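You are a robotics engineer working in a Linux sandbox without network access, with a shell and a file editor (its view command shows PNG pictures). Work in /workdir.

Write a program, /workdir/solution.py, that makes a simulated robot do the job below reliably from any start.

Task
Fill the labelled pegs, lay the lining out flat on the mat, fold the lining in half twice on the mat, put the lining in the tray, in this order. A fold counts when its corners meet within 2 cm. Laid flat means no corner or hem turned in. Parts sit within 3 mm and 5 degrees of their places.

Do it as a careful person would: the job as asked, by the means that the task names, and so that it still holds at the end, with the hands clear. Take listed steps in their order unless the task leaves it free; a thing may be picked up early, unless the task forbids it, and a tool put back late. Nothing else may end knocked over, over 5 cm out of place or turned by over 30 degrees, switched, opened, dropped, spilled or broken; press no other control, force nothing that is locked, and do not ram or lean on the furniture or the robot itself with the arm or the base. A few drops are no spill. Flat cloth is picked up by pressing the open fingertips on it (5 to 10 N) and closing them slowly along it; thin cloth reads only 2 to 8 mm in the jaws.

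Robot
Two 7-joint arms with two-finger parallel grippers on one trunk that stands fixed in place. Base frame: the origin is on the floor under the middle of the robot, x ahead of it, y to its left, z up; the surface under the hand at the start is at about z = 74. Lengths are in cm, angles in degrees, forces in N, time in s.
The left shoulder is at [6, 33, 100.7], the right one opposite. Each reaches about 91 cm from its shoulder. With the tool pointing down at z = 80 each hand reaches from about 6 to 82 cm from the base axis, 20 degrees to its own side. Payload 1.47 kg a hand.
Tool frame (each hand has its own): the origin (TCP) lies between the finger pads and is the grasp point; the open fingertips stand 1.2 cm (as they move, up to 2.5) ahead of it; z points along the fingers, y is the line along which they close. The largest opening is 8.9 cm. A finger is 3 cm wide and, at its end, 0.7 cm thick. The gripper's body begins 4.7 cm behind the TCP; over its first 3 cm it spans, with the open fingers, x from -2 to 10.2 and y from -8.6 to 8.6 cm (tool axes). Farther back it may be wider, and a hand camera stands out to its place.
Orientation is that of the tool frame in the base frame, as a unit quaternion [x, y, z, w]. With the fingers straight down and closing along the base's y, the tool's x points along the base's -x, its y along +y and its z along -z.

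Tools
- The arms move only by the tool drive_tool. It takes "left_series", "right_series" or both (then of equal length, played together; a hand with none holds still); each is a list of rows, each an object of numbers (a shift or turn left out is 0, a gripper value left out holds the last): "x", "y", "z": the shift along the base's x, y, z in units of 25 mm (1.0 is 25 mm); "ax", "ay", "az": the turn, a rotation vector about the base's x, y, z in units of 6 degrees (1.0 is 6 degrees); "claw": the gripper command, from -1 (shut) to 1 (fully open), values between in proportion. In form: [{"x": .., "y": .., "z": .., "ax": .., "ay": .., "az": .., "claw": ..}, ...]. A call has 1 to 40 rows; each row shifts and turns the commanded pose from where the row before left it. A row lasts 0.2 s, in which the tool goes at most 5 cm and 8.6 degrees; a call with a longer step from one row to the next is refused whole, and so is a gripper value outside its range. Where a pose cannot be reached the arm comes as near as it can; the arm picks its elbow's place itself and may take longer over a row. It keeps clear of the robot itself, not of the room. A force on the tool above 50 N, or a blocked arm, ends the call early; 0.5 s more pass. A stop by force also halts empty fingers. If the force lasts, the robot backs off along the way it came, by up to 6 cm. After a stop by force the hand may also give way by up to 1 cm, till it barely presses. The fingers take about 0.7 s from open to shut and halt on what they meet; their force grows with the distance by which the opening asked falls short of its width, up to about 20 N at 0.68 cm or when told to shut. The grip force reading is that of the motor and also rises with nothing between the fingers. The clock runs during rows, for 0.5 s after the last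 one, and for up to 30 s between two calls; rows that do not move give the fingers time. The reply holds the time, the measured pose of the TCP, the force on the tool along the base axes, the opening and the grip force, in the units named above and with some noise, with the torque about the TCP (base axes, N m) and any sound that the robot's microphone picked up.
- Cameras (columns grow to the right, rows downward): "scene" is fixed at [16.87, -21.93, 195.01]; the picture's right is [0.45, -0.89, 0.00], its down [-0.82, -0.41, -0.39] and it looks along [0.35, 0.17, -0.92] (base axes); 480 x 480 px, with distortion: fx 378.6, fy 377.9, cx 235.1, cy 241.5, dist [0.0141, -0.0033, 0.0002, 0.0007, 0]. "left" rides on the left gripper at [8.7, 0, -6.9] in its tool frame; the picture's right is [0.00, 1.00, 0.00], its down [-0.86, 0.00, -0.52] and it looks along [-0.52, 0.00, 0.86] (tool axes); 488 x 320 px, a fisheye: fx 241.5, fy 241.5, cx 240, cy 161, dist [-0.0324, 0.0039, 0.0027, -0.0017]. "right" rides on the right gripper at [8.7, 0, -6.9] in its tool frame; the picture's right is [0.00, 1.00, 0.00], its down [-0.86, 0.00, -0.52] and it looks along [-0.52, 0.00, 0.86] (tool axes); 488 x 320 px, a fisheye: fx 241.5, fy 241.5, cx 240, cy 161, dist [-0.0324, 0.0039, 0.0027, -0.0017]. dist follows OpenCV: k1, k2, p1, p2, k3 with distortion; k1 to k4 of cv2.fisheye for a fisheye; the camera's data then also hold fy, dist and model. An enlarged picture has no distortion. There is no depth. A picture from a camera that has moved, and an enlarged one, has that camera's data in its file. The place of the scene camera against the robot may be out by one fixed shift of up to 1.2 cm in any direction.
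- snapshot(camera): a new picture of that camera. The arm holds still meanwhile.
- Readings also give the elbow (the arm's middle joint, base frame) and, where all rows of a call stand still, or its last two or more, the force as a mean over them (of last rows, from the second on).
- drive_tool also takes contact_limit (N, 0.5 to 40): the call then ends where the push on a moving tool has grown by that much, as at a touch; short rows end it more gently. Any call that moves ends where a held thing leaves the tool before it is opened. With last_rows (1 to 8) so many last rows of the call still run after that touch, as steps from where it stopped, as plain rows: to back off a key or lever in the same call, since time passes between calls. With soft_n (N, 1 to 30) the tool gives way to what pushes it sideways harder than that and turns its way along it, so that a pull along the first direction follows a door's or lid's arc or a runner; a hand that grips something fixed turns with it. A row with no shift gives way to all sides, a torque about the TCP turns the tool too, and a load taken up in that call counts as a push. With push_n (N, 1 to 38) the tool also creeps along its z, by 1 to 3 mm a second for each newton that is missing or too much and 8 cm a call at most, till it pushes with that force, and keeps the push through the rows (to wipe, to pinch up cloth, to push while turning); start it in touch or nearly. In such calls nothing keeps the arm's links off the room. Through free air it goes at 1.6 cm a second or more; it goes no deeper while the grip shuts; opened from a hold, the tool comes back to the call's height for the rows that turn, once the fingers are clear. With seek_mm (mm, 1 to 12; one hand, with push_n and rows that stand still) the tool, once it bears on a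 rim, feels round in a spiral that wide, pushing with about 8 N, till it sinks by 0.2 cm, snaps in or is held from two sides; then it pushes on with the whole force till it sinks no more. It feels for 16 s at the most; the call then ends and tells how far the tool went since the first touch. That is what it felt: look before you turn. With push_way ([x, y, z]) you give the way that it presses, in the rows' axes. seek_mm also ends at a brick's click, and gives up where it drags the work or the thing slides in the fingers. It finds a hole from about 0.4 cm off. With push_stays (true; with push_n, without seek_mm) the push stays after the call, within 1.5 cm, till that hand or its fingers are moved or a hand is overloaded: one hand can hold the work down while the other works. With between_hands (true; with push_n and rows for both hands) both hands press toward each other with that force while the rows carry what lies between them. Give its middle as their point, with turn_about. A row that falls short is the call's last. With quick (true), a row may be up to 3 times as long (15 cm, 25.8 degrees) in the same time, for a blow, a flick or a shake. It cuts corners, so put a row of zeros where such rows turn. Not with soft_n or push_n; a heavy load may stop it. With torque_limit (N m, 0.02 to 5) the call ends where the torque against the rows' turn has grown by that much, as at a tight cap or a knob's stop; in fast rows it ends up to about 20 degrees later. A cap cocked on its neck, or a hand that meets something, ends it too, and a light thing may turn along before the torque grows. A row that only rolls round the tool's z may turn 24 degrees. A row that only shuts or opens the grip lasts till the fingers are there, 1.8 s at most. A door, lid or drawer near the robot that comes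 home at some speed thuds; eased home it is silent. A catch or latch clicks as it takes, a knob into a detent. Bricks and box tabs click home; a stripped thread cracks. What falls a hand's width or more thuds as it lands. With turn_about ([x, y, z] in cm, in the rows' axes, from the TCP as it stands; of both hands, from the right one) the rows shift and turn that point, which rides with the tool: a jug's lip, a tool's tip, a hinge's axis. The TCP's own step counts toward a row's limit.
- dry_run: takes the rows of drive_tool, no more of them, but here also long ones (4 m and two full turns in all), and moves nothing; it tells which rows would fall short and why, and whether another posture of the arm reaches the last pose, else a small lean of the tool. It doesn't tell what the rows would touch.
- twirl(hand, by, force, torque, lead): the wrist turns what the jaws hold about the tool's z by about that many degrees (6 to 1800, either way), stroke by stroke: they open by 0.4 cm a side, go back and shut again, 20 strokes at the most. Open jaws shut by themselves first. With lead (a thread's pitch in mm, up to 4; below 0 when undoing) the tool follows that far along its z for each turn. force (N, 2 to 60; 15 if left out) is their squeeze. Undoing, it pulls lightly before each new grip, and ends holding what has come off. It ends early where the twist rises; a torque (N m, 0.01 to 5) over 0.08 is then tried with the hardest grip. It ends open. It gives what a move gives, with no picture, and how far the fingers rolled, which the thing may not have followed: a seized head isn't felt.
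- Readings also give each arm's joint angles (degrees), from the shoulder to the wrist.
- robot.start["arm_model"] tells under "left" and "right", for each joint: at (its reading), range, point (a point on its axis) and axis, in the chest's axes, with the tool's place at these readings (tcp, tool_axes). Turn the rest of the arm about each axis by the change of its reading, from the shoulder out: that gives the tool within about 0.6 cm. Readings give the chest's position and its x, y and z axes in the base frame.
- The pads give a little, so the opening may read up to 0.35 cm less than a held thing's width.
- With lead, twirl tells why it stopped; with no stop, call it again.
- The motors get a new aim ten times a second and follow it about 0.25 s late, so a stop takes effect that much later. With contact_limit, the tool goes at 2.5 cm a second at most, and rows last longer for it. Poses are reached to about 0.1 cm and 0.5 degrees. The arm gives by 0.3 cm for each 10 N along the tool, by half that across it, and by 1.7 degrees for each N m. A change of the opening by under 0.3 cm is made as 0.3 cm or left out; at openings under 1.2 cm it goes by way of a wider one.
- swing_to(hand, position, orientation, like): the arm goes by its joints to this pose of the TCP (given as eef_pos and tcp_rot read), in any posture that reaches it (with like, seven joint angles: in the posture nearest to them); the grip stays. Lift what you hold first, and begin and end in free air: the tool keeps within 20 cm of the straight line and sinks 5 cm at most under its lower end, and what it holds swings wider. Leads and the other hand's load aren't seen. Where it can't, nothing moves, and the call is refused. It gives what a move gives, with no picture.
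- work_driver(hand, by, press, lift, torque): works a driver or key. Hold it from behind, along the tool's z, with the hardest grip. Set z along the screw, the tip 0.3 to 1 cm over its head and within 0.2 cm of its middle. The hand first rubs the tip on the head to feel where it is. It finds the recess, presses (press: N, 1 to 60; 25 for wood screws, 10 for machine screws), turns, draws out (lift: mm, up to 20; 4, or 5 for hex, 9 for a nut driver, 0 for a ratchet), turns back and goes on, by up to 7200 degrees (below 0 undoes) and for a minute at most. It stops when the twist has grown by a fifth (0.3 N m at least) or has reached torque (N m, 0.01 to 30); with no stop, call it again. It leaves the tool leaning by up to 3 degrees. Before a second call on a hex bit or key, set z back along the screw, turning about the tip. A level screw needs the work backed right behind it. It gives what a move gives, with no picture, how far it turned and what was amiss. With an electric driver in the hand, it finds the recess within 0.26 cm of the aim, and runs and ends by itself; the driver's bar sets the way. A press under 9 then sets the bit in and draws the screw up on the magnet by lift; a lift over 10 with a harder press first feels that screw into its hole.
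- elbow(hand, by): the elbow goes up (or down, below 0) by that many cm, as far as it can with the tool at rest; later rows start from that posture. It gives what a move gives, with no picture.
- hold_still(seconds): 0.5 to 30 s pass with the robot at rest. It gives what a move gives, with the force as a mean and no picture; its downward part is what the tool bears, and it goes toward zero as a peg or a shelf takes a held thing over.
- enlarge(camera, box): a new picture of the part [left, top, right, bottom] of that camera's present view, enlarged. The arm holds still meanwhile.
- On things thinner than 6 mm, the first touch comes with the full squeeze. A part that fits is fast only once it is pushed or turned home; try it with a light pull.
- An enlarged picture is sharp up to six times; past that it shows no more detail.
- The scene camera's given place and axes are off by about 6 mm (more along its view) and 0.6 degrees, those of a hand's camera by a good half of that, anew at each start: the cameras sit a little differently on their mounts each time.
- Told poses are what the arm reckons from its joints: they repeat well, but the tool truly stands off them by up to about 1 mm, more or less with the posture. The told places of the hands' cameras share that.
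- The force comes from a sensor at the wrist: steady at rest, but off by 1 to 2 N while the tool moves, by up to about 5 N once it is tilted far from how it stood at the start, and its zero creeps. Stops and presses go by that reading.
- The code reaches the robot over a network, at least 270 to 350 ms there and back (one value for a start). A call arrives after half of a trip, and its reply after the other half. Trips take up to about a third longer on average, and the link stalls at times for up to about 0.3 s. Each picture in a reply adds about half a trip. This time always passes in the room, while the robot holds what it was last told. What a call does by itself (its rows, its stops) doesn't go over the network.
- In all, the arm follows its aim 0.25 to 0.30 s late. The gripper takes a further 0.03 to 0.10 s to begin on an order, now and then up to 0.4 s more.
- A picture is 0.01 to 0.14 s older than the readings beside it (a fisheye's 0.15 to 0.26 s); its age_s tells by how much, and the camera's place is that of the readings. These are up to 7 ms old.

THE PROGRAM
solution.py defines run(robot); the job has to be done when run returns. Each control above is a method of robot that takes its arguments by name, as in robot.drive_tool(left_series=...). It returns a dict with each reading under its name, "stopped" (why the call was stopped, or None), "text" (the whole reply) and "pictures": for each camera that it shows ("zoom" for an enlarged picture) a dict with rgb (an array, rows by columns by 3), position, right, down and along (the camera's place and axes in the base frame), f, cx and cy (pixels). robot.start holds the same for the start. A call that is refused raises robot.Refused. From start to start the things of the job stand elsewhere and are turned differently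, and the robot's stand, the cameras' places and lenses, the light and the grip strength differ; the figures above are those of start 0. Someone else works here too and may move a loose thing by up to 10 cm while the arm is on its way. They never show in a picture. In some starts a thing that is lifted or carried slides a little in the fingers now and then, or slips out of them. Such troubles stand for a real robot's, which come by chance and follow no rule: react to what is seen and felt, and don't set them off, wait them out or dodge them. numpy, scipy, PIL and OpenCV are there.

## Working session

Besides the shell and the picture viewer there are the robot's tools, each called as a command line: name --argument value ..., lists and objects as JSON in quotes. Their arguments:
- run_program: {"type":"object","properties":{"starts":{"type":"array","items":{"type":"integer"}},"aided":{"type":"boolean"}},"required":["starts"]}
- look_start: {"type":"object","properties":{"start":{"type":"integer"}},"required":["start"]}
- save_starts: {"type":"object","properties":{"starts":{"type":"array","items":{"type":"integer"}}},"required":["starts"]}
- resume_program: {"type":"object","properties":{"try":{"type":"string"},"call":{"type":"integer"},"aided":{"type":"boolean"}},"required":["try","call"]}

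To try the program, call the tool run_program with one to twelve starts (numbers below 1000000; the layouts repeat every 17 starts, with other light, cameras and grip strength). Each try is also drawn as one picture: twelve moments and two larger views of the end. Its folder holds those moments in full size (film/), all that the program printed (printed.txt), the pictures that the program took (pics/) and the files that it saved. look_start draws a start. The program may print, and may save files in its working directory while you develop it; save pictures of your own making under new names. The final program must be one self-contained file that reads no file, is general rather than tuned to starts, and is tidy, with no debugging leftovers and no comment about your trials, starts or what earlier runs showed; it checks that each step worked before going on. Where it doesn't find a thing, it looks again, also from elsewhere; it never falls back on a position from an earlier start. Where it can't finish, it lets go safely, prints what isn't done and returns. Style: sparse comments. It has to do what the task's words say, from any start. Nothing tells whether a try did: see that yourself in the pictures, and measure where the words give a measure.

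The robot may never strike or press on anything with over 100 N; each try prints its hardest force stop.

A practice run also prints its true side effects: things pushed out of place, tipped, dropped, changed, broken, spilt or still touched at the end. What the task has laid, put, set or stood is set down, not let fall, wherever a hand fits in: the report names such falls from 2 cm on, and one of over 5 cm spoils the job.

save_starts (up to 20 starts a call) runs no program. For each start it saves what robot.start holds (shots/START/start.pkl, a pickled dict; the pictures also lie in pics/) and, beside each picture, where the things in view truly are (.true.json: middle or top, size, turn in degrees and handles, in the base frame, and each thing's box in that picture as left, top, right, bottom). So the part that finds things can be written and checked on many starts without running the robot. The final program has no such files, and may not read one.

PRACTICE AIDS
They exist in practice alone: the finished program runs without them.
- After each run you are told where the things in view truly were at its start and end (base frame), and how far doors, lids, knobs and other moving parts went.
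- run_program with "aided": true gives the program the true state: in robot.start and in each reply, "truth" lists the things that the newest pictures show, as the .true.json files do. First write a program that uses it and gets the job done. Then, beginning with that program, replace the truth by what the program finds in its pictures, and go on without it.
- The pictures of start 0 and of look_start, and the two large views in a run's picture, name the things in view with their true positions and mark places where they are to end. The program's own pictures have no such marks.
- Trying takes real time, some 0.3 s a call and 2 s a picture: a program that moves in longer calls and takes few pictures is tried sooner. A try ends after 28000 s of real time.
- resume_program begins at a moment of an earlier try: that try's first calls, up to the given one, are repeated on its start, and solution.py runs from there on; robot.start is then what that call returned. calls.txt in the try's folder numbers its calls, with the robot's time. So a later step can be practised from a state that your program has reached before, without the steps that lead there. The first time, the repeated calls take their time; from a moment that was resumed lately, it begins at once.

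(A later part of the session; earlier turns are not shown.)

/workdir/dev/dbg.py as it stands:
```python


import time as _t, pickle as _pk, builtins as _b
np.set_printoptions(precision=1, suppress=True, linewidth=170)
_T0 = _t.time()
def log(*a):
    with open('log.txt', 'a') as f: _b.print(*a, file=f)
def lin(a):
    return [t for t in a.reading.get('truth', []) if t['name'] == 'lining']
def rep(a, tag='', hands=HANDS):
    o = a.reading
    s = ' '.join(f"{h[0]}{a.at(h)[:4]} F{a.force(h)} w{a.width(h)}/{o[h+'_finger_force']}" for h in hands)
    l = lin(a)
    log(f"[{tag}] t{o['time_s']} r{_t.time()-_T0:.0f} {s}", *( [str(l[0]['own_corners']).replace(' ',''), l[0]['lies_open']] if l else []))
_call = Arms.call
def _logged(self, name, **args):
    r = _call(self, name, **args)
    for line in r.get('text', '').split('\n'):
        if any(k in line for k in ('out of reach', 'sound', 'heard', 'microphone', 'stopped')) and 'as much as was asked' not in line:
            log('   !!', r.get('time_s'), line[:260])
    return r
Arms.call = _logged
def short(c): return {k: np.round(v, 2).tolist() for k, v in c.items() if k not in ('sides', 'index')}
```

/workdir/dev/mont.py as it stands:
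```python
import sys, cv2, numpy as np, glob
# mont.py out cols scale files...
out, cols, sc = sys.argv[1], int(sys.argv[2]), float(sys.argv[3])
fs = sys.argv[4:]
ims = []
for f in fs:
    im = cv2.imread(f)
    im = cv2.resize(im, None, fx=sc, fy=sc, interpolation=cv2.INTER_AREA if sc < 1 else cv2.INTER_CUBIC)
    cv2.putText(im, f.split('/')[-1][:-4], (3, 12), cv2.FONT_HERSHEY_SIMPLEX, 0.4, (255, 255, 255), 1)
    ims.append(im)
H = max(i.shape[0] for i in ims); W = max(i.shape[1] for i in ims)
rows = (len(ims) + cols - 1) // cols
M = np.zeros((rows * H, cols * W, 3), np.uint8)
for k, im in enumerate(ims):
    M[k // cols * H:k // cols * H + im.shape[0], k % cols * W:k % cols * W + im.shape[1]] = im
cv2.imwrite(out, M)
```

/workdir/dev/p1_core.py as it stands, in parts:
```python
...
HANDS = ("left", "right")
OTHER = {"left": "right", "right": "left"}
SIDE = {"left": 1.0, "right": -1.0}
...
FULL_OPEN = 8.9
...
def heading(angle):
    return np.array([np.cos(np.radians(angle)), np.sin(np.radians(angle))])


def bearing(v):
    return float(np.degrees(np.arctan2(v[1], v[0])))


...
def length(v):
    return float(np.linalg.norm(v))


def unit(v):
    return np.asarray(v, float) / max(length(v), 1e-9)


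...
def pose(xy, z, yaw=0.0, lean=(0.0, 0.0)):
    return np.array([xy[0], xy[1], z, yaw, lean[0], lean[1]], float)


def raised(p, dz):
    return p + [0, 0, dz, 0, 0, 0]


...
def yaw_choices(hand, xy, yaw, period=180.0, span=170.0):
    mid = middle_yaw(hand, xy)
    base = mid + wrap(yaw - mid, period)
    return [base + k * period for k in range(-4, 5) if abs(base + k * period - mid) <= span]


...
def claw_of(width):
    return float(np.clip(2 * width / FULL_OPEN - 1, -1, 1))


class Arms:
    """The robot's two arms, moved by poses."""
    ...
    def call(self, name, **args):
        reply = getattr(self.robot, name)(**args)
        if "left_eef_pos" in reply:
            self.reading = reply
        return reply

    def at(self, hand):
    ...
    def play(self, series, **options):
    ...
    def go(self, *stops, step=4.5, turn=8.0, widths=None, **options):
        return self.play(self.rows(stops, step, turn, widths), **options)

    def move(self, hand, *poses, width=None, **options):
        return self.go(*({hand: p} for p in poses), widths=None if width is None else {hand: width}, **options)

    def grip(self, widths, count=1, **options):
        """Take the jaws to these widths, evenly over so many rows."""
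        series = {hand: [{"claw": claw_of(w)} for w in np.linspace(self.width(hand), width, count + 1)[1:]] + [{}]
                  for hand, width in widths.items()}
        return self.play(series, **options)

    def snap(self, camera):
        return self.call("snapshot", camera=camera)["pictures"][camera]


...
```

View /workdir/tmp/m.png

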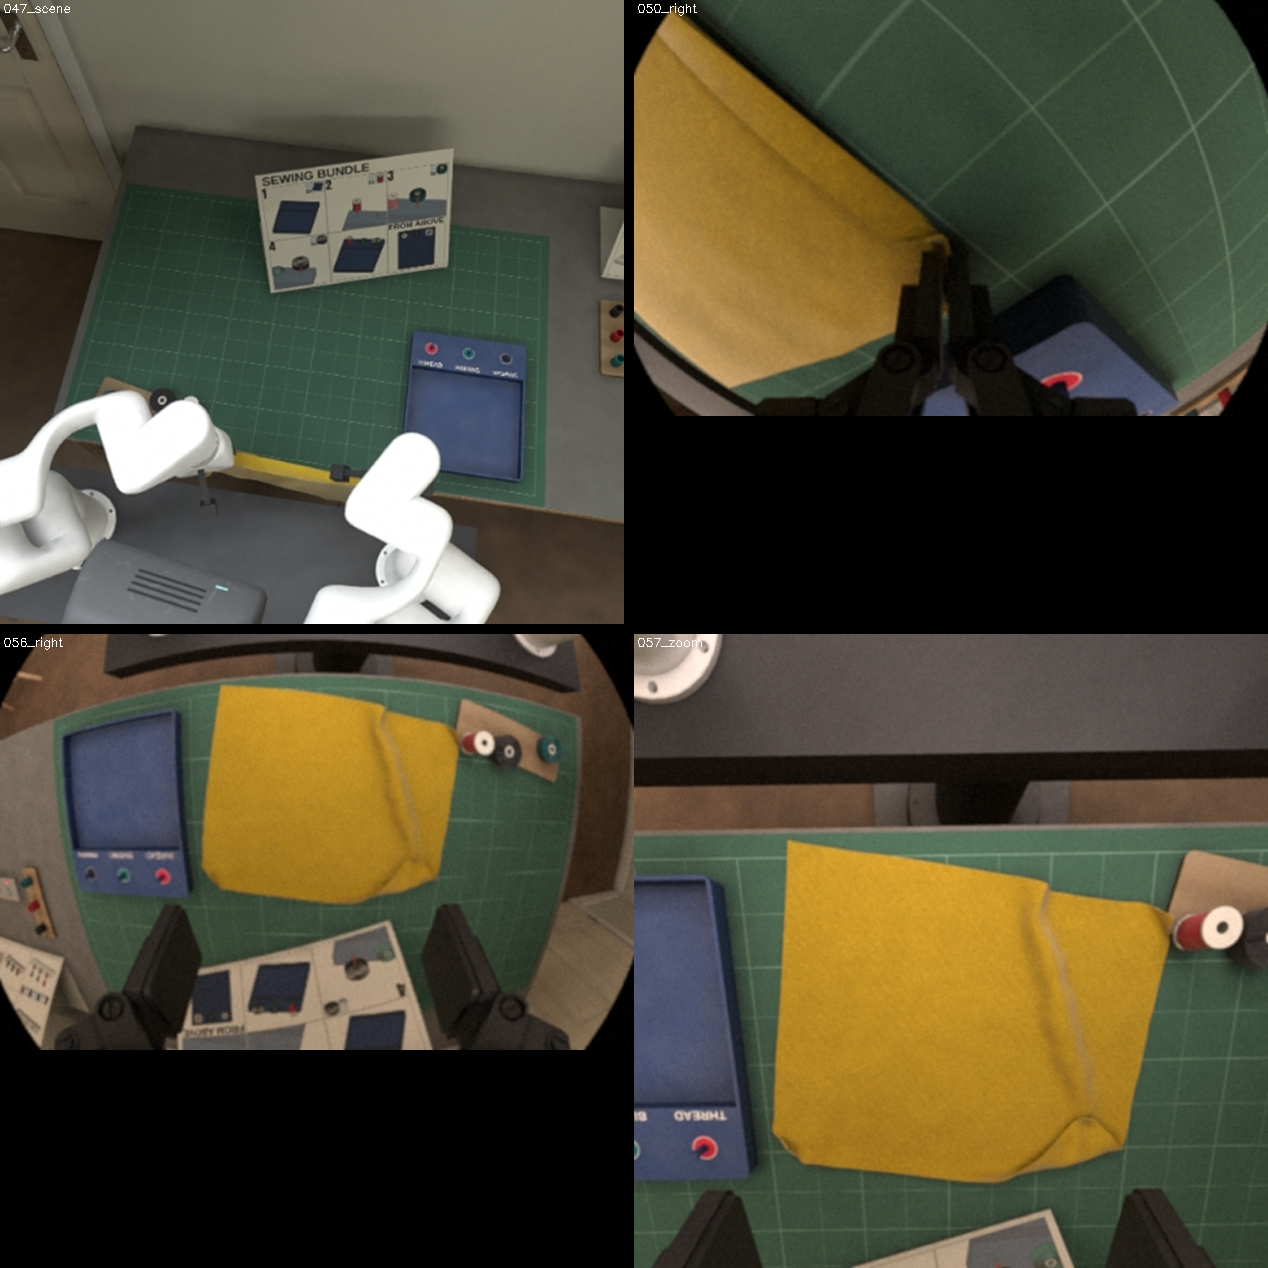

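```bash
cd /workdir; cat runs/014_start3/calls.txt | cut -c1-150 | tail -16
python3 - <<'E'
import json
d=json.load(open('/workdir/shots/3/pics/000_scene.true.json')) if __import__('os').path.exists('/workdir/shots/3/pics/000_scene.true.json') else None
print(json.dumps(d)[:2500])
E
```

```text
26 65.5 s drive_tool
27 69.2 s drive_tool
28 71.0 s drive_tool
29 72.9 s hold_still
30 77.1 s drive_tool
31 78.9 s hold_still
32 80.8 s drive_tool
33 81.1 s snapshot
34 87.0 s drive_tool
35 87.3 s snapshot
36 90.1 s drive_tool
37 91.5 s drive_tool
38 94.2 s drive_tool
39 98.4 s drive_tool
40 98.7 s snapshot
41 99.2 s enlarge
{"time_s": 0.0, "things": [{"name": "spool of red thread", "centre": [31.9, 15.8, 77.3], "size": [3.4, 3.4, 5.0], "yaw": -26.0, "tilt": 0, "foot_top_z": [74.8, 79.8], "box": [140, 305, 155, 322]}, {"name": "roll of teal binding", "centre": [30.7, 33.3, 75.8], "size": [5.2, 5.2, 2.0], "yaw": 163.0, "tilt": 0, "foot_top_z": [74.8, 76.8], "box": [76, 300, 96, 320]}, {"name": "roll of black webbing", "centre": [32.5, 22.4, 76.0], "size": [5.6, 5.6, 2.5], "yaw": -97.0, "tilt": 0, "foot_top_z": [74.8, 77.3], "box": [115, 298, 136, 320]}, {"name": "lining", "centre": [49.7, 19.2, 76.0], "corners": [[40.8, 24.2, 75.1], [51.7, 8.8, 75.4], [63.6, 15.0, 74.5], [52.6, 33.5, 74.1]], "top_z": 81.5, "own_corners": [[46.0, 21.7, 74.1], [41.8, 11.9, 75.5], [58.5, 20.6, 74.1], [52.6, 33.5, 74.1]], "lies_open": 0.28, "box": [113, 215, 186, 285]}, {"name": "mat", "top": [54.5, -8.0, 74.0], "size": [104.0, 64.0], "yaw": -90.0}, {"name": "tray", "top": [37.7, -42.0, 74.5], "size": [24.0, 21.3], "yaw": -90.0}, {"name": "trimmings board", "centre": [30.6, 25.6, 74.4], "size": [24.0, 7.5, 0.8], "yaw": -102.0, "tilt": 0, "foot_top_z": [74.0, 74.8], "box": [71, 290, 157, 342]}, {"name":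 "leaflet", "centre": [77.5, -13.3, 87.3], "size": [42.0, 19.3, 26.5], "yaw": -72.0, "tilt": 0, "foot_top_z": [74.0, 100.5], "box": [196, 113, 349, 225]}, {"name": "tray", "centre": [41.5, -42.0, 76.5], "size": [25.0, 30.0, 5.0], "yaw": -90.0, "tilt": 0, "foot_top_z": [74.0, 79.0], "box": [307, 255, 405, 361]}]}
```

```bash
cd /workdir/dev; cat > lib5.py <<'E'

def K(a):
    return np.array(lin(a)[0]['own_corners'])
def near_yaw(a, hand, xy, yaw, period=180):
    return min(yaw_choices(hand, xy, yaw, period), key=lambda y: abs(y - a.at(hand)[3]))
def land(a, spots, widths, z=77.2):
    """spots: hand -> pose (z ignored)"""
    up = {h: np.r_[p[:2], max(82, min(a.at(h)[2], 88)), p[3:]] for h, p in spots.items()}
    a.go(up, {h: np.r_[p[:2], z, p[3:]] for h, p in spots.items()}, widths=widths)
def shift(a, ds, n, push=None, pre=0, **kw):
    ser = {h: [{} for _ in range(pre)] + [dict(x=d[0] / n / 2.5, y=d[1] / n / 2.5, z=(d[2] if len(d) > 2 else 0) / n / 2.5) for _ in range(n)] for h, d in ds.items()}
    if push: kw['push_n'] = push
    return a.play(ser, **kw)
def lift(a, hands, dz=5, **kw):
    return a.go({h: raised(a.at(h), dz) for h in hands}, **kw)
def over(a, hand='right', xy=(42, -8), z=112, park=True):
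    o = OTHER[hand]
    st = {hand: pose(xy, z, 0, [-16, 0])}
    if park: st[o] = pose([35, SIDE[o] * 38], 100, SIDE[o] * 20)
    a.go(st, widths={hand: FULL_OPEN})
    a.call('enlarge', camera=hand, box=[130, 10, 360, 220])
    rep(a, 'over', [])
def done(n=1500):
    print(open('log.txt').read()[-n:])
E
cat > e5.py <<'E'
def run(robot):
    a = Arms(robot)
    a.move('right', pose([35,-30],100,-10))
    p = pose([31.3,28.6],75.7,78)
    a.move('left', raised(p,10), p, width=8.9)
    a.grip({'left':7},1)
    rep(a,'board',['left'])
    shift(a,{'left':[0,10,0.3]},6)
    shift(a,{'left':[0,0,-0.3]},1)
    a.grip({'left':8.9},1)
    lift(a,['left'],10)
    land(a,{'left':pose([38,10],0,20),'right':pose([36,-12],0,-20)},{'left':0,'right':0})
    shift(a,{'left':[0,0],'right':[0,0]},3,push=4)
    rep(a,'pressed')
    shift(a,{'left':[0,3],'right':[0,-2]},6,push=4)
    rep(a,'dragged')
    shift(a,{'left':[0,2],'right':[0,-1]},6,push=4)
    rep(a,'dragged2')
    lift(a,HANDS)
    over(a)
    done()
E
cat > build.sh <<'E'
#!/bin/bash
cd /workdir/dev; cat p1_core.py p2_clothsee.py dbg.py lib3.py lib5.py "$@" > ../solution.py; python3 -m py_compile ../solution.py
E
chmod +x build.sh; ./build.sh e5.py
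cat > last.sh <<'E'
#!/bin/bash
# last.sh run n cols scale : montage of last n pictures
cd /workdir; r=$(ls -d runs/$1* | head -1); python3 dev/mont.py tmp/m.png ${3:-2} ${4:-1} $(ls $r/pics/*.png | tail -${2:-4})
E
chmod +x last.sh
```

```text
(no output)
```

resume_program --try "014_start3" --call 41 --aided true

```text
start 3: the program ran to its end; ended at 128 s after 14 calls; force stops 0; side effects: none; picture: runs/015_start3/film.png
truly, at the start (base frame, cm): spool of red thread middle [31.9, 15.8, 77.3], turned -26.0 degrees; roll of teal binding middle [30.7, 33.3, 75.8], turned 163.0 degrees; roll of black webbing middle [32.5, 22.4, 76.0], turned -97.0 degrees; lining middle [49.7, 19.2, 76.0], its own corners [[46.0, 21.7, 74.1], [41.8, 11.9, 75.5], [58.5, 20.6, 74.1], [52.6, 33.5, 74.1]], 28% lying open; mat top [54.5, -8.0, 74.0], turned -90.0 degrees; tray top [37.7, -42.0, 74.5], turned -90.0 degrees; trimmings board middle [30.6, 25.6, 74.4], turned -102.0 degrees; leaflet middle [77.5, -13.3, 87.3], turned -72.0 degrees; tray middle [41.5, -42.0, 76.5], turned -90.0 degrees
truly, at the end (base frame, cm): spool of red thread middle [32.0, 25.8, 77.3], turned -26.0 degrees; roll of teal binding middle [30.8, 43.3, 75.8], turned 163.0 degrees; roll of black webbing middle [32.6, 32.4, 76.0], turned -97.0 degrees; lining middle [42.1, -5.8, 74.2], its own corners [[50.2, 7.4, 76.0], [53.3, -25.4, 76.0], [23.4, -21.9, 74.1], [30.5, 15.9, 75.9]], 92% lying open; mat top [54.5, -8.0, 74.0], turned -90.0 degrees; tray top [37.7, -42.0, 74.5], turned -90.0 degrees; trimmings board middle [30.7, 35.6, 74.4], turned -102.0 degrees
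[board] t106.6 r75 l[31.3 28.6 75.8 77.8] F[-0.6  0.1  3.7] w7.48/10.3 [[50.6,7.4,76.3],[53.4,-25.4,76.0],[23.1,-22.9,74.1],[30.6,13.4,76.1]] 0.91
[pressed] t119.4 r94 l[38.  10.  76.7 19.9] F[ 0.2 -0.1  0.1] w0.0/17.8 r[ 36.1 -12.   76.8 -20.1] F[ 0.  -0.1  0.2] w0.0/18.1 [[50.6,7.4,76.3],[53.4,-25.4,76.0],[23.1,-22.9,74.1],[30.1,13.7,75.8]] 0.91
[dragged] t121.4 r100 l[38.2 12.8 76.7 19.7] F[ 0.  -4.1  4.7] w0.0/18.0 r[ 36.1 -13.7  76.6 -20. ] F[-0.7  4.4  5.5] w0.0/17.8 [[50.1,7.1,76.1],[53.4,-25.4,76.0],[23.3,-22.6,74.1],[30.4,15.4,75.8]] 0.92
[dragged2] t123.5 r110 l[38.2 14.7 76.7 19.8] F[ 0.  -4.1  4.5] w0.0/18.0 r[ 36.1 -14.9  76.6 -20.1] F[-0.2  2.4  3.6] w0.0/17.9 [[50.0,7.2,76.0],[53.4,-25.4,76.0],[23.3,-21.9,74.1],[30.6,15.9,75.8]] 0.91
[over] t127.5 r118  [[50.2,7.4,76.0],[53.3,-25.4,76.0],[23.4,-21.9,74.1],[30.5,15.9,75.9]] 0.92
```

```bash
cd /workdir; python3 dev/mont.py tmp/m.png 2 1.2 runs/014_start3/pics/057_zoom.png $(ls runs/015_start3/pics/*zoom.png | tail -1)
```

```text
(no output)
```

View /workdir/tmp/m.png

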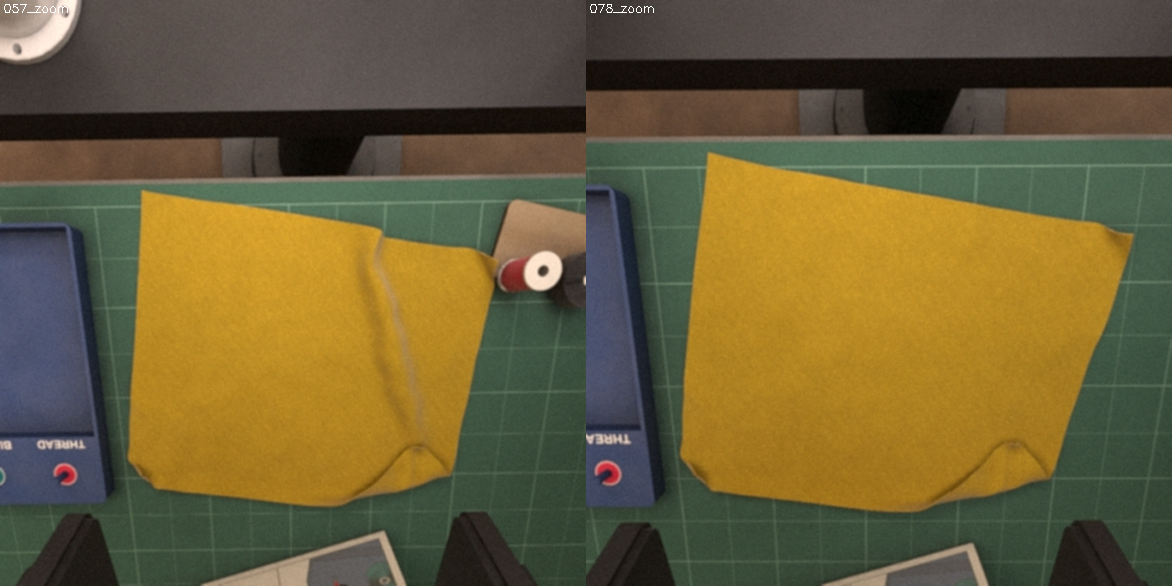

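```bash
cd /workdir/dev; cat > e6.py <<'E'
def run(robot):
    a = Arms(robot)
    land(a,{'right':pose([42,-14],0,-20)},{'right':0})
    shift(a,{'right':[0,0]},4,push=8,push_stays=True)
    rep(a,'held',['right'])
    # flap: wipe from inside over the tip
    d=heading(25)
    land(a,{'left':pose(np.array([50.2,7.4])-2.5*d,0,25+90)},{'left':0},z=76.9)
    rep(a,'at',['left'])
    for k in range(3):
        shift(a,{'left':4*d},5)
        rep(a,'sweep',['left'])
    lift(a,['left'])
    a.call('enlarge',camera='left',box=[130,10,360,220])
    d=heading(125)
    land(a,{'left':pose(np.array([30.5,15.9])-4*d,0,35)},{'left':0},z=76.9)
    for k in range(2):
        shift(a,{'left':3*d},5)
        rep(a,'sweep',['left'])
    lift(a,HANDS)
    d=heading(-55)
    land(a,{'right':pose(np.array([53.3,-25.4])-2.5*d,0,-145)},{'right':0},z=76.9)
    for k in range(2):
        shift(a,{'right':2*d},5)
        rep(a,'sweep',['right'])
    lift(a,['right'])
    over(a)
    done(2500)
E
./build.sh e6.py; tail -3 ../runs/015_start3/calls.txt
```

```text
53 124.8 s drive_tool
54 127.5 s drive_tool
55 127.8 s enlarge
```

resume_program --try "015_start3" --call 55 --aided true

```text
start 3: the program ran to its end; ended at 168 s after 18 calls; force stops 0; side effects: none; picture: runs/016_start3/film.png
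truly, at the start (base frame, cm): spool of red thread middle [31.9, 15.8, 77.3], turned -26.0 degrees; roll of teal binding middle [30.7, 33.3, 75.8], turned 163.0 degrees; roll of black webbing middle [32.5, 22.4, 76.0], turned -97.0 degrees; lining middle [49.7, 19.2, 76.0], its own corners [[46.0, 21.7, 74.1], [41.8, 11.9, 75.5], [58.5, 20.6, 74.1], [52.6, 33.5, 74.1]], 28% lying open; mat top [54.5, -8.0, 74.0], turned -90.0 degrees; tray top [37.7, -42.0, 74.5], turned -90.0 degrees; trimmings board middle [30.6, 25.6, 74.4], turned -102.0 degrees; leaflet middle [77.5, -13.3, 87.3], turned -72.0 degrees; tray middle [41.5, -42.0, 76.5], turned -90.0 degrees
truly, at the end (base frame, cm): spool of red thread middle [32.0, 25.8, 77.3], turned -26.0 degrees; roll of teal binding middle [30.8, 43.3, 75.8], turned 163.0 degrees; roll of black webbing middle [32.6, 32.4, 76.0], turned -97.0 degrees; lining middle [40.9, -2.7, 74.1], its own corners [[58.8, 13.2, 74.1], [51.5, -22.7, 76.0], [22.0, -17.9, 74.1], [28.8, 19.5, 75.3]], 95% lying open; mat top [54.5, -8.0, 74.0], turned -90.0 degrees; tray top [37.7, -42.0, 74.5], turned -90.0 degrees; trimmings board middle [30.7, 35.6, 74.4], turned -102.0 degrees
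[held] t132.5 r46 r[ 42.  -14.   76.6 -20. ] F[-1.2 -0.8  5.9] w0.0/16.7 [[50.2,7.4,76.0],[53.3,-25.4,76.0],[23.4,-21.9,74.1],[30.5,15.9,75.9]] 0.92
[at] t136.5 r54 l[ 47.9   6.3  76.9 114.9] F[ 0.4 -0.4  0. ] w0.0/17.2 [[50.2,7.4,76.0],[53.3,-25.4,76.0],[23.4,-21.9,74.1],[30.5,15.9,75.9]] 0.92
[sweep] t138.6 r58 l[ 51.6   8.1  76.9 114.9] F[ 0.3 -0.1 -0.2] w0.0/18.2 [[53.2,8.8,75.6],[53.4,-25.4,76.0],[23.4,-21.9,74.1],[30.5,15.9,75.9]] 0.94
[sweep] t140.5 r62 l[ 55.3   9.7  76.9 114.9] F[ 0.  -0.2  0. ] w0.0/17.7 [[57.9,10.4,74.9],[53.3,-25.4,76.0],[23.4,-21.9,74.1],[30.5,15.9,75.9]] 0.95
[sweep] t142.7 r67 l[ 58.9  11.4  76.9 114.9] F[-0.2 -0.5  0.2] w0.0/17.5 [[60.7,11.4,74.1],[53.5,-25.1,76.0],[23.4,-21.7,74.1],[32.0,16.0,75.9]] 0.97
[sweep] t149.6 r81 l[31.1 15.1 76.9 35. ] F[ 0.5 -0.5 -0.1] w0.0/18.1 [[62.1,10.6,74.1],[53.4,-25.2,76.0],[23.2,-21.6,74.1],[31.3,17.5,74.4]] 0.98
[sweep] t151.5 r86 l[29.4 17.5 76.9 34.9] F[ 0.9 -2.4 -0.2] w0.0/17.5 [[58.7,11.7,74.1],[52.6,-24.4,76.0],[22.7,-19.0,74.1],[29.7,19.8,74.3]] 0.92
[sweep] t159.1 r96 r[  53.   -24.9   77.  -145.1] F[ 0.  -0.2  0.2] w0.0/16.3 [[58.8,13.2,74.1],[51.5,-22.7,76.0],[22.0,-17.9,74.1],[28.8,19.5,75.3]] 0.95
[sweep] t160.9 r98 r[  54.2  -26.6   77.  -145. ] F[0.2 0.  0.2] w0.0/16.7 [[58.8,13.2,74.1],[51.5,-22.7,76.0],[22.0,-17.9,74.1],[28.8,19.5,75.3]] 0.95
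[over] t166.9 r103  [[58.8,13.2,74.1],[51.5,-22.7,76.0],[22.0,-17.9,74.1],[28.8,19.5,75.3]] 0.95
```

```bash
cd /workdir; dev/last.sh 016 2 2 1.2
```

```text
(no output)
```

View /workdir/tmp/m.png

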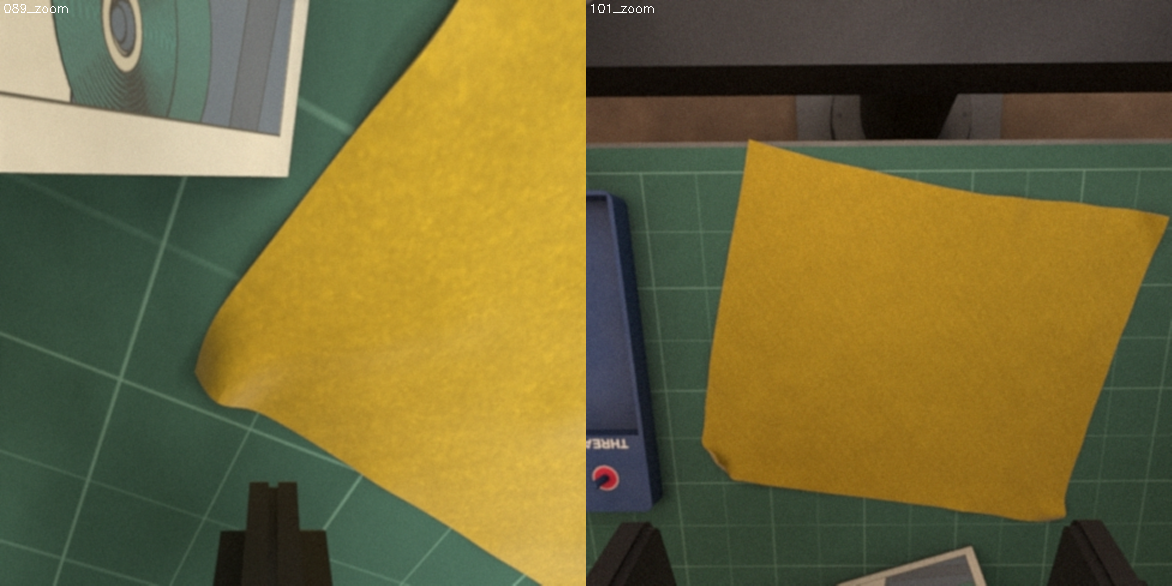

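```bash
cd /workdir/dev; cat > e7.py <<'E'
def run(robot):
    a = Arms(robot)
    k=K(a)
    d=heading(125)
    land(a,{'left':pose(k[3,:2]-1.2*d,0,35)},{'left':0},z=76.9)
    shift(a,{'left':[0,0]},5,push=20)
    rep(a,'press',['left'])
    lift(a,['left'])
    rep(a,'up',[])
    a.call('hold_still',seconds=2)
    rep(a,'up',[])
    a.call('enlarge',camera='left',box=[170,110,320,260])
    d=heading(-55)
    land(a,{'right':pose(k[1,:2]-3*d,0,-145)},{'right':0},z=76.9)
    for i in range(2):
        shift(a,{'right':1.7*d},4)
        rep(a,'sweep',['right'])
    lift(a,['right'])
    rep(a,'up',[])
    a.call('enlarge',camera='right',box=[170,110,320,260])
    lift(a,['right'],-5)
    shift(a,{'right':[0,0]},5,push=20)
    rep(a,'press',['right'])
    lift(a,['right'])
    rep(a,'up',[])
    over(a)
    done(2500)
E
./build.sh e7.py; tail -1 ../runs/016_start3/calls.txt
```

```text
73 167.3 s enlarge
```

resume_program --try "016_start3" --call 73 --aided true

```text
start 3: the program ran to its end; ended at 197 s after 15 calls; force stops 0; side effects: none; picture: runs/017_start3/film.png
truly, at the start (base frame, cm): spool of red thread middle [31.9, 15.8, 77.3], turned -26.0 degrees; roll of teal binding middle [30.7, 33.3, 75.8], turned 163.0 degrees; roll of black webbing middle [32.5, 22.4, 76.0], turned -97.0 degrees; lining middle [49.7, 19.2, 76.0], its own corners [[46.0, 21.7, 74.1], [41.8, 11.9, 75.5], [58.5, 20.6, 74.1], [52.6, 33.5, 74.1]], 28% lying open; mat top [54.5, -8.0, 74.0], turned -90.0 degrees; tray top [37.7, -42.0, 74.5], turned -90.0 degrees; trimmings board middle [30.6, 25.6, 74.4], turned -102.0 degrees; leaflet middle [77.5, -13.3, 87.3], turned -72.0 degrees; tray middle [41.5, -42.0, 76.5], turned -90.0 degrees
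truly, at the end (base frame, cm): spool of red thread middle [32.0, 25.8, 77.3], turned -26.0 degrees; roll of teal binding middle [30.8, 43.3, 75.8], turned 163.0 degrees; roll of black webbing middle [32.6, 32.4, 76.0], turned -97.0 degrees; lining middle [41.0, -2.7, 74.1], its own corners [[58.8, 13.2, 74.1], [52.9, -24.2, 76.0], [22.0, -17.9, 74.1], [28.9, 19.5, 75.4]], 95% lying open; mat top [54.5, -8.0, 74.0], turned -90.0 degrees; tray top [37.7, -42.0, 74.5], turned -90.0 degrees; trimmings board middle [30.7, 35.6, 74.4], turned -102.0 degrees
[press] t172.2 r77 l[29.9 18.3 76.6 34.8] F[-2.4  1.8 17.2] w0.0/17.5 [[58.8,13.2,74.1],[51.5,-22.7,76.0],[22.0,-17.9,74.1],[28.9,19.6,74.1]] 0.95
[up] t173.4 r79  [[58.8,13.2,74.1],[51.5,-22.7,76.0],[22.0,-17.9,74.1],[28.9,19.5,75.4]] 0.95
[up] t176.2 r80  [[58.8,13.2,74.1],[51.5,-22.7,76.0],[22.0,-17.9,74.1],[28.9,19.5,75.4]] 0.95
[sweep] t183.7 r88 r[  50.8  -21.7   77.  -144.8] F[ 0.  -0.1  0.5] w0.0/16.2 [[58.8,13.2,74.1],[51.6,-22.8,76.1],[22.0,-17.9,74.1],[28.9,19.5,75.4]] 0.95
[sweep] t185.4 r91 r[  51.8  -23.1   77.  -145. ] F[-0.2  0.   0.3] w0.0/16.6 [[58.8,13.2,74.1],[53.2,-24.7,75.5],[22.0,-17.9,74.1],[28.9,19.5,75.4]] 0.95
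[up] t186.7 r93  [[58.8,13.2,74.1],[52.7,-24.2,76.1],[22.0,-17.9,74.1],[28.9,19.5,75.4]] 0.95
[press] t190.3 r99 r[  52.   -23.1   76.6 -145.1] F[-3.8 -0.5 15.9] w0.0/17.0 [[58.8,13.2,74.1],[53.6,-25.0,74.8],[22.0,-17.9,74.1],[28.9,19.5,75.4]] 0.95
[up] t191.6 r102  [[58.8,13.2,74.1],[52.9,-24.2,76.0],[22.0,-17.9,74.1],[28.9,19.5,75.4]] 0.95
[over] t196.2 r107  [[58.8,13.2,74.1],[52.9,-24.2,76.0],[22.0,-17.9,74.1],[28.9,19.5,75.4]] 0.95
```

```bash
cd /workdir; dev/last.sh 017 3 3 0.9
```

```text
(no output)
```

View /workdir/tmp/m.png

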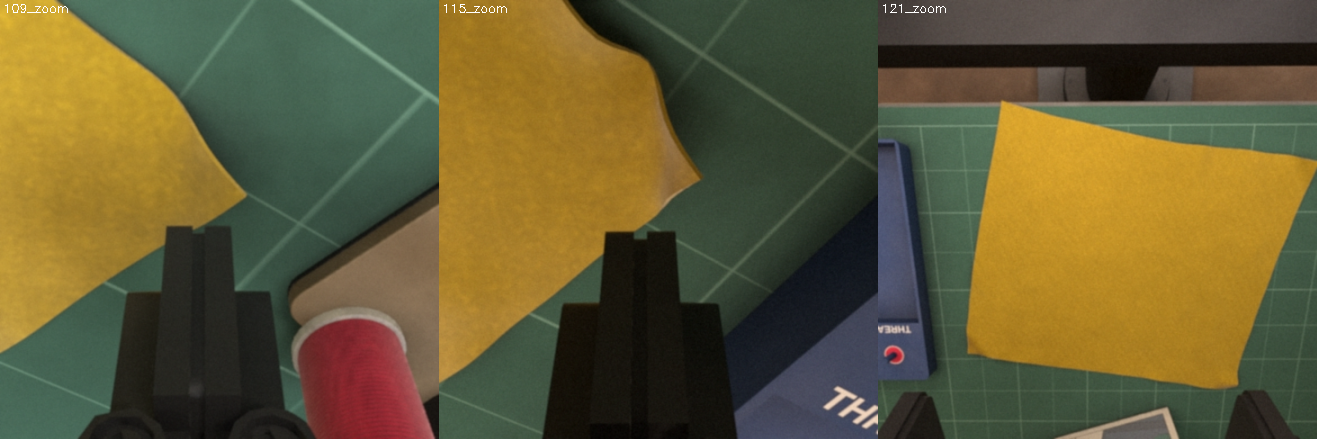

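```bash
cd /workdir/dev; cat > e8.py <<'E'
def drag2(a, moves, yaws, push=4):
    land(a,{h:pose(m[0],0,yaws[h]) for h,m in moves.items()},{h:0 for h in moves},z=76.8)
    ds={h:np.array(m[1])-m[0] for h,m in moves.items()}
    n=int(max(length(d) for d in ds.values())/0.8)+1
    shift(a,ds,n,push=push,pre=4)
    rep(a,'dragged',list(moves))
    lift(a,list(moves))
def run(robot):
    a = Arms(robot)
    drag2(a,{'right':([25,-15.5],[26.5,-24]),'left':([31,16],[26.5,11.5])},{'left':20,'right':-20})
    k=K(a)
    drag2(a,{'right':(k[1,:2]+[-3,3],[54,-23.5]),'left':(k[0,:2]+[-2.5,-2.5],[54.5,12])},{'left':20,'right':-20})
    over(a)
    k=K(a)[:,:2]
    ml,mr=(k[0]+k[3])/2,(k[1]+k[2])/2
    u=unit(ml-mr); y=bearing(u)
    land(a,{'left':pose(ml-3.5*u,0,y),'right':pose(mr+3.5*u,0,y-180)},{'left':6,'right':6},z=76.4)
    a.play({h:[{}]*4+[{"claw": claw_of(w)} for w in np.linspace(6, 0, 7)[1:]] + [{}] for h in HANDS}, push_n=7)
    rep(a,'pinched')
    a.snap('right')
    P={h:a.at(h) for h in HANDS}
    def S(dx,z): return {h:np.r_[p[0]+dx,p[1],z,p[3:]] for h,p in P.items()}
    a.go(S(0,85),S(8,95),step=2.5)
    a.call('hold_still',seconds=1)
    rep(a,'up')
    a.snap('left')
    a.go(S(8,92),S(2,90),S(-4,85),S(-11,78),S(-12,77),step=2)
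    rep(a,'down')
    a.snap('right')
    a.grip({'left':3,'right':3},2)
    rep(a,'open',[])
    a.go(S(-15,77.2),S(-15,83),step=1.5)
    over(a)
    done(2500)
E
./build.sh e8.py; tail -1 ../runs/017_start3/calls.txt
```

```text
88 196.5 s enlarge
```

resume_program --try "017_start3" --call 88 --aided true

```text
start 3: the program ran to its end; ended at 248 s after 20 calls; force stops 0; side effects: none; picture: runs/018_start3/film.png
truly, at the start (base frame, cm): spool of red thread middle [31.9, 15.8, 77.3], turned -26.0 degrees; roll of teal binding middle [30.7, 33.3, 75.8], turned 163.0 degrees; roll of black webbing middle [32.5, 22.4, 76.0], turned -97.0 degrees; lining middle [49.7, 19.2, 76.0], its own corners [[46.0, 21.7, 74.1], [41.8, 11.9, 75.5], [58.5, 20.6, 74.1], [52.6, 33.5, 74.1]], 28% lying open; mat top [54.5, -8.0, 74.0], turned -90.0 degrees; tray top [37.7, -42.0, 74.5], turned -90.0 degrees; trimmings board middle [30.6, 25.6, 74.4], turned -102.0 degrees; leaflet middle [77.5, -13.3, 87.3], turned -72.0 degrees; tray middle [41.5, -42.0, 76.5], turned -90.0 degrees
truly, at the end (base frame, cm): spool of red thread middle [32.0, 25.8, 77.3], turned -26.0 degrees; roll of teal binding middle [30.8, 43.3, 75.8], turned 163.0 degrees; roll of black webbing middle [32.6, 32.4, 76.0], turned -97.0 degrees; lining middle [33.5, -6.2, 74.3], its own corners [[42.8, 13.2, 74.1], [39.6, -24.9, 76.2], [36.6, -26.9, 74.1], [42.6, 12.1, 74.1]], 50% lying open; mat top [54.5, -8.0, 74.0], turned -90.0 degrees; tray top [37.7, -42.0, 74.5], turned -90.0 degrees; trimmings board middle [30.7, 35.6, 74.4], turned -102.0 degrees
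[dragged] t203.4 r48 r[ 26.7 -23.8  76.6 -20.1] F[0.  4.7 5.4] w0.0/17.6 l[26.7 11.3 76.7 20. ] F[ 1.  -2.3  4. ] w0.0/18.1 [[54.9,13.6,74.1],[55.3,-24.5,76.0],[24.1,-25.1,74.1],[24.5,14.3,75.7]] 0.96
[dragged] t209.9 r60 r[ 54.1 -23.3  76.6 -20. ] F[-0.9  3.   4.2] w0.0/17.9 l[54.5 11.7 76.7 19.8] F[-1.1 -3.9  3.9] w0.0/17.9 [[57.7,13.9,74.1],[56.5,-24.8,76.2],[25.1,-24.6,74.1],[25.7,13.6,75.5]] 0.99
[over] t214.7 r66  [[57.4,13.7,74.1],[56.7,-24.6,76.1],[25.1,-24.6,74.1],[25.7,13.6,75.4]] 0.98
[pinched] t229.0 r101 l[41.5 10.1 76.7 88.8] F[-0.6 -0.6  7.2] w0.29/8.4 r[ 41.1 -21.   76.7 -90.6] F[-0.7  0.7  7.3] w0.79/21.1 [[54.1,14.6,74.1],[55.0,-24.0,76.0],[28.8,-25.7,74.1],[28.9,13.7,75.5]] 0.83
[up] t234.1 r120 l[49.4 10.2 94.7 88.9] F[ 0.2 -0.6 -0.1] w0.29/8.6 r[ 48.9 -21.   94.8 -90.6] F[0.  0.3 0. ] w0.29/10.0 [[49.4,14.7,79.9],[51.5,-23.1,78.7],[48.8,-26.0,80.8],[46.0,13.0,79.7]] 0.14
[down] t238.7 r135 l[29.5 10.  77.  88.9] F[ 0.6 -1.3  1.3] w0.29/8.3 r[ 29.2 -21.   77.1 -90.6] F[0.7 2.  3.9] w0.29/9.6 [[41.7,14.3,74.7],[42.9,-24.0,76.1],[38.8,-26.6,74.1],[41.5,13.0,74.1]] 0.47
[open] t241.9 r144  [[42.1,14.3,74.1],[42.9,-23.9,76.1],[38.9,-26.4,74.1],[42.3,12.9,74.1]] 0.5
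[over] t247.4 r153  [[42.8,13.2,74.1],[39.6,-24.9,76.2],[36.6,-26.9,74.1],[42.6,12.1,74.1]] 0.5
```

```bash
cd /workdir; dev/last.sh 018 5 3 0.9
```

```text
(no output)
```

View /workdir/tmp/m.png

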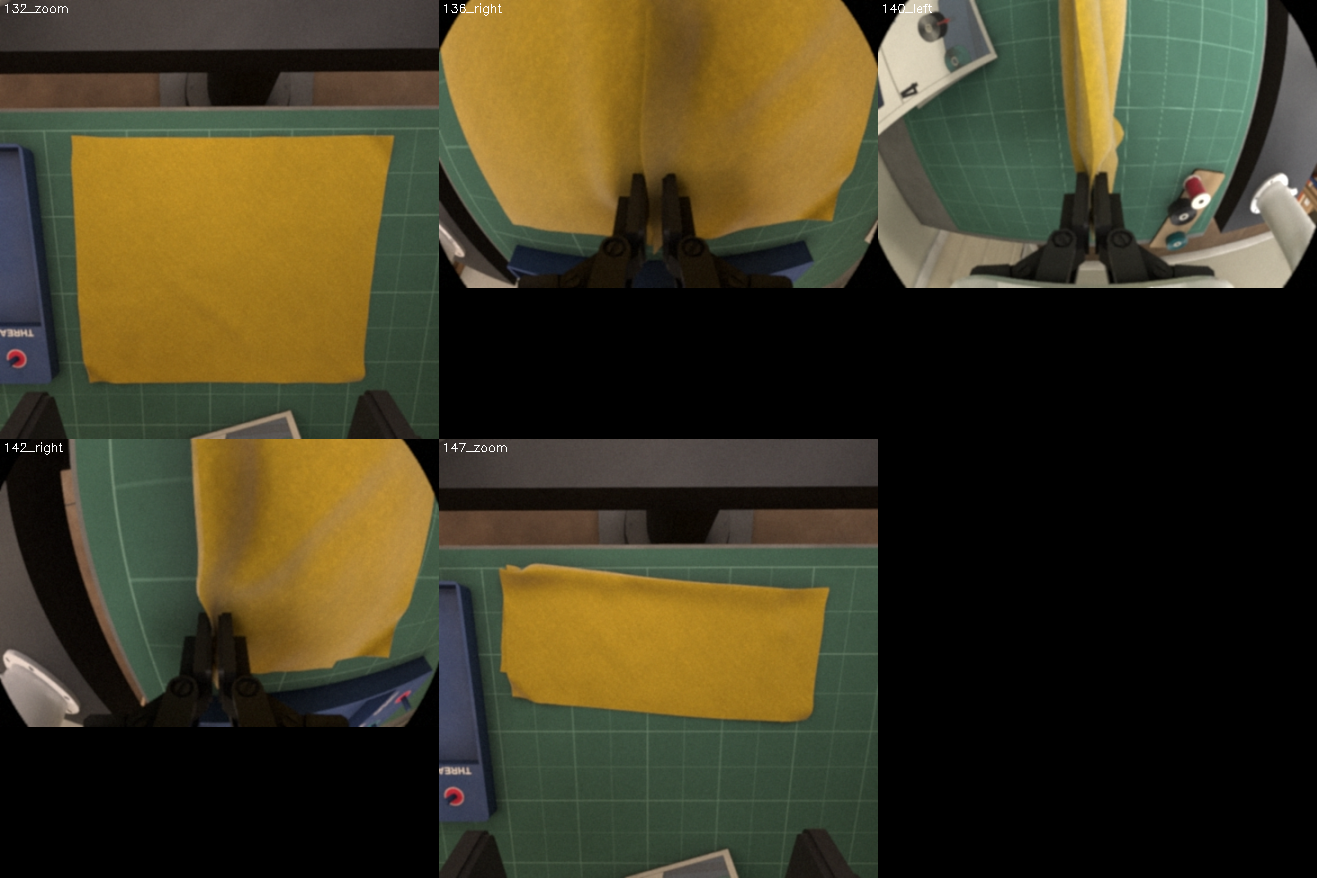

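```bash
cd /workdir/dev
grep -n "214\.\|enlarge" ../runs/018_start3/calls.txt | tail -4
cat >> lib5.py <<'E'
def drag2(a, moves, yaws, push=4):
    land(a,{h:pose(m[0],0,yaws[h]) for h,m in moves.items()},{h:0 for h in moves},z=76.8)
    ds={h:np.array(m[1])-m[0] for h,m in moves.items()}
    n=int(max(length(d) for d in ds.values())/0.8)+1
    shift(a,ds,n,push=push,pre=4)
    rep(a,'dragged',list(moves))
    lift(a,list(moves))
def ramp(ws):
    return [{"claw": claw_of(w)} for w in ws]
E
cat > e9.py <<'E'
def run(robot):
    a = Arms(robot)
    k=K(a)[:,:2]
    sp={}
    for h,i in (('left',3),('right',1)):
        d=unit(k.mean(0)-k[i]); d=np.sign(d)*0.707
        sp[h]=pose(k[i]+d*(2.0 if i==3 else 1.6),0,near_yaw(a,h,k[i],bearing(d)+90))
    land(a,sp,{'left':3,'right':3},z=76.7)
    rep(a,'on')
    a.play({h:[{}]*3+ramp([2.2,1.4])+[{}] for h in HANDS},push_n=6)
    rep(a,'pinch')
    a.play({h:[{}]*1+ramp([2.2,3])+[{}] for h in HANDS},push_n=6)
    rep(a,'opened')
    lift(a,HANDS)
    rep(a,'up',[])
    a.call('enlarge',camera='left',box=[170,110,320,260])
    a.call('enlarge',camera='right',box=[170,110,320,260])
    k=K(a)[:,:2]
    ml,mr=(k[0]+k[3])/2,(k[1]+k[2])/2
    u=unit(ml-mr); y=bearing(u)
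    land(a,{'left':pose(ml-3.2*u,0,y),'right':pose(mr+3.2*u,0,y-180)},{'left':6.2,'right':6.2},z=76.3)
    a.play({h:[{}]*3 for h in HANDS}, push_n=7)
    rep(a,'pressed')
    a.play({h:ramp(np.linspace(6.2,3,4)[1:]) + [{}] for h in HANDS}, push_n=7)
    rep(a,'half')
    a.snap('right');a.snap('left')
    a.play({h:ramp([2,-1]) + [{}] for h in HANDS}, push_n=7)
    rep(a,'pinched')
    P={h:a.at(h) for h in HANDS}
    def S(dx,z,l=0): return {h:np.r_[p[0]+dx,p[1],z,p[3],l,0] for h,p in P.items()}
    a.go(S(0,85),S(10,94),step=2.5)
    rep(a,'up')
    a.go(S(10,91.5),S(4,90),S(-2,85,15),S(-8,80,30),S(-10,78.5,30),step=2)
    rep(a,'down')
    a.grip({'left':3.5,'right':3.5},1)
    rep(a,'open',[])
    a.go(S(-13,82,30),S(-13,88,0),step=1.5)
    over(a)
    done(3500)
E
./build.sh e9.py
```

```text
88:88 196.5 s enlarge
95:95 214.7 s drive_tool
96:96 215.0 s enlarge
108:108 247.8 s enlarge
```

resume_program --try "018_start3" --call 96 --aided true

```text
start 3: the program ran to its end; ended at 257 s after 18 calls; force stops 0; side effects: none; picture: runs/019_start3/film.png
truly, at the start (base frame, cm): spool of red thread middle [31.9, 15.8, 77.3], turned -26.0 degrees; roll of teal binding middle [30.7, 33.3, 75.8], turned 163.0 degrees; roll of black webbing middle [32.5, 22.4, 76.0], turned -97.0 degrees; lining middle [49.7, 19.2, 76.0], its own corners [[46.0, 21.7, 74.1], [41.8, 11.9, 75.5], [58.5, 20.6, 74.1], [52.6, 33.5, 74.1]], 28% lying open; mat top [54.5, -8.0, 74.0], turned -90.0 degrees; tray top [37.7, -42.0, 74.5], turned -90.0 degrees; trimmings board middle [30.6, 25.6, 74.4], turned -102.0 degrees; leaflet middle [77.5, -13.3, 87.3], turned -72.0 degrees; tray middle [41.5, -42.0, 76.5], turned -90.0 degrees
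truly, at the end (base frame, cm): spool of red thread middle [32.0, 25.8, 77.3], turned -26.0 degrees; roll of teal binding middle [30.8, 43.3, 75.8], turned 163.0 degrees; roll of black webbing middle [32.6, 32.4, 76.0], turned -97.0 degrees; lining middle [37.2, -6.2, 74.3], its own corners [[44.7, 14.2, 74.1], [46.0, -24.3, 74.9], [41.2, -26.6, 74.1], [44.5, 12.6, 74.1]], 52% lying open; mat top [54.5, -8.0, 74.0], turned -90.0 degrees; tray top [37.7, -42.0, 74.5], turned -90.0 degrees; trimmings board middle [30.7, 35.6, 74.4], turned -102.0 degrees; tray middle [41.5, -42.0, 76.5], turned -90.0 degrees
[on] t220.9 r42 l[27.1 12.2 76.7 44.8] F[ 1.1 -0.6  2.3] w2.99/0.2 r[  55.8  -23.6   76.7 -134.8] F[0.9 0.1 3.3] w2.97/0.0 [[57.4,13.7,74.1],[56.7,-24.6,74.1],[25.1,-24.6,74.1],[25.5,13.6,74.0]] 0.98
[pinch] t223.4 r49 l[27.1 12.2 76.7 44.8] F[ 0.1 -0.5  5.6] w1.28/0.8 r[  55.7  -23.4   76.7 -134.7] F[-1.   0.8  6.1] w1.28/1.4 [[57.0,13.6,74.1],[56.1,-23.9,74.1],[25.4,-25.2,74.1],[26.1,13.0,74.0]] 0.99
[opened] t225.2 r53 l[27.1 12.2 76.6 44.7] F[ 0.1 -0.4  5.7] w2.97/0.1 r[  55.7  -23.6   76.6 -135. ] F[-0.1  0.   5.4] w3.04/0.1 [[57.0,13.6,74.1],[56.7,-24.6,74.6],[25.4,-25.2,74.1],[25.6,13.6,74.0]] 0.98
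[up] t227.3 r57  [[57.0,13.6,74.1],[56.8,-24.8,74.9],[25.4,-25.2,74.1],[25.3,13.8,74.1]] 0.99
[pressed] t232.2 r67 l[41.2 10.6 76.2 90.2] F[-1.   0.7  7.3] w6.27/2.4 r[ 41.2 -21.8  76.2 -90. ] F[-1.2 -0.9  7.8] w6.31/2.7 [[57.0,13.6,74.1],[56.8,-24.8,74.9],[25.4,-25.2,74.1],[25.3,13.8,74.1]] 0.99
[half] t235.1 r75 l[41.2 10.5 76.7 89.9] F[-0.8 -0.7  8.3] w2.97/0.1 r[ 41.2 -21.7  76.7 -89.8] F[-0.2  0.3  8. ] w2.88/0.9 [[55.5,13.8,74.1],[55.6,-24.8,74.9],[27.3,-25.5,74.1],[26.7,13.8,74.2]] 0.9
[pinched] t242.5 r108 l[41.2 10.5 76.7 89.9] F[-0.4 -0.2  7. ] w0.33/3.3 r[ 41.3 -21.7  76.9 -89.7] F[0.1 1.3 7.4] w0.68/16.8 [[53.7,14.5,74.1],[55.5,-24.1,74.9],[28.8,-25.8,74.1],[28.2,13.8,74.2]] 0.84
[up] t246.2 r123 l[51.2 10.5 93.8 90.2] F[ 0.  -1.2 -0.3] w0.33/3.2 r[ 51.1 -21.9  93.7 -89.8] F[0.2 1.1 0.2] w0.33/8.8 [[52.7,14.2,78.9],[51.9,-24.2,77.2],[50.1,-26.5,80.2],[52.5,12.7,78.6]] 0.12
[down] t251.3 r142 l[31.2 10.5 78.4 89.7] F[ 0.  -0.7  0.2] w0.33/3.8 r[ 31.3 -21.8  78.5 -89.7] F[0.6 0.4 0.6] w0.29/8.9 [[44.8,14.3,74.1],[46.0,-24.3,74.9],[41.2,-26.6,74.1],[44.5,12.7,74.1]] 0.47
[open] t253.0 r148  [[44.7,14.2,74.1],[46.0,-24.3,74.9],[41.2,-26.6,74.1],[44.5,12.6,74.1]] 0.5
   !! 254.4 right hand out of reach, approached as far as the arm can: row 3 (row 3: joint 4 at its end (1 is at the shoulder); short by 0.8 cm and 0.0 degrees)
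   !! 256.1 right hand out of reach, approached as far as the arm can: row 1 (row 1: the arm would meet the robot's body; short by 2.5 cm and 7.0 degrees)
[over] t256.1 r155  [[44.7,14.2,74.1],[46.0,-24.3,74.9],[41.2,-26.6,74.1],[44.5,12.6,74.1]] 0.52
```

```bash
cd /workdir; dev/last.sh 019 5 3 0.9
```

```text
(no output)
```

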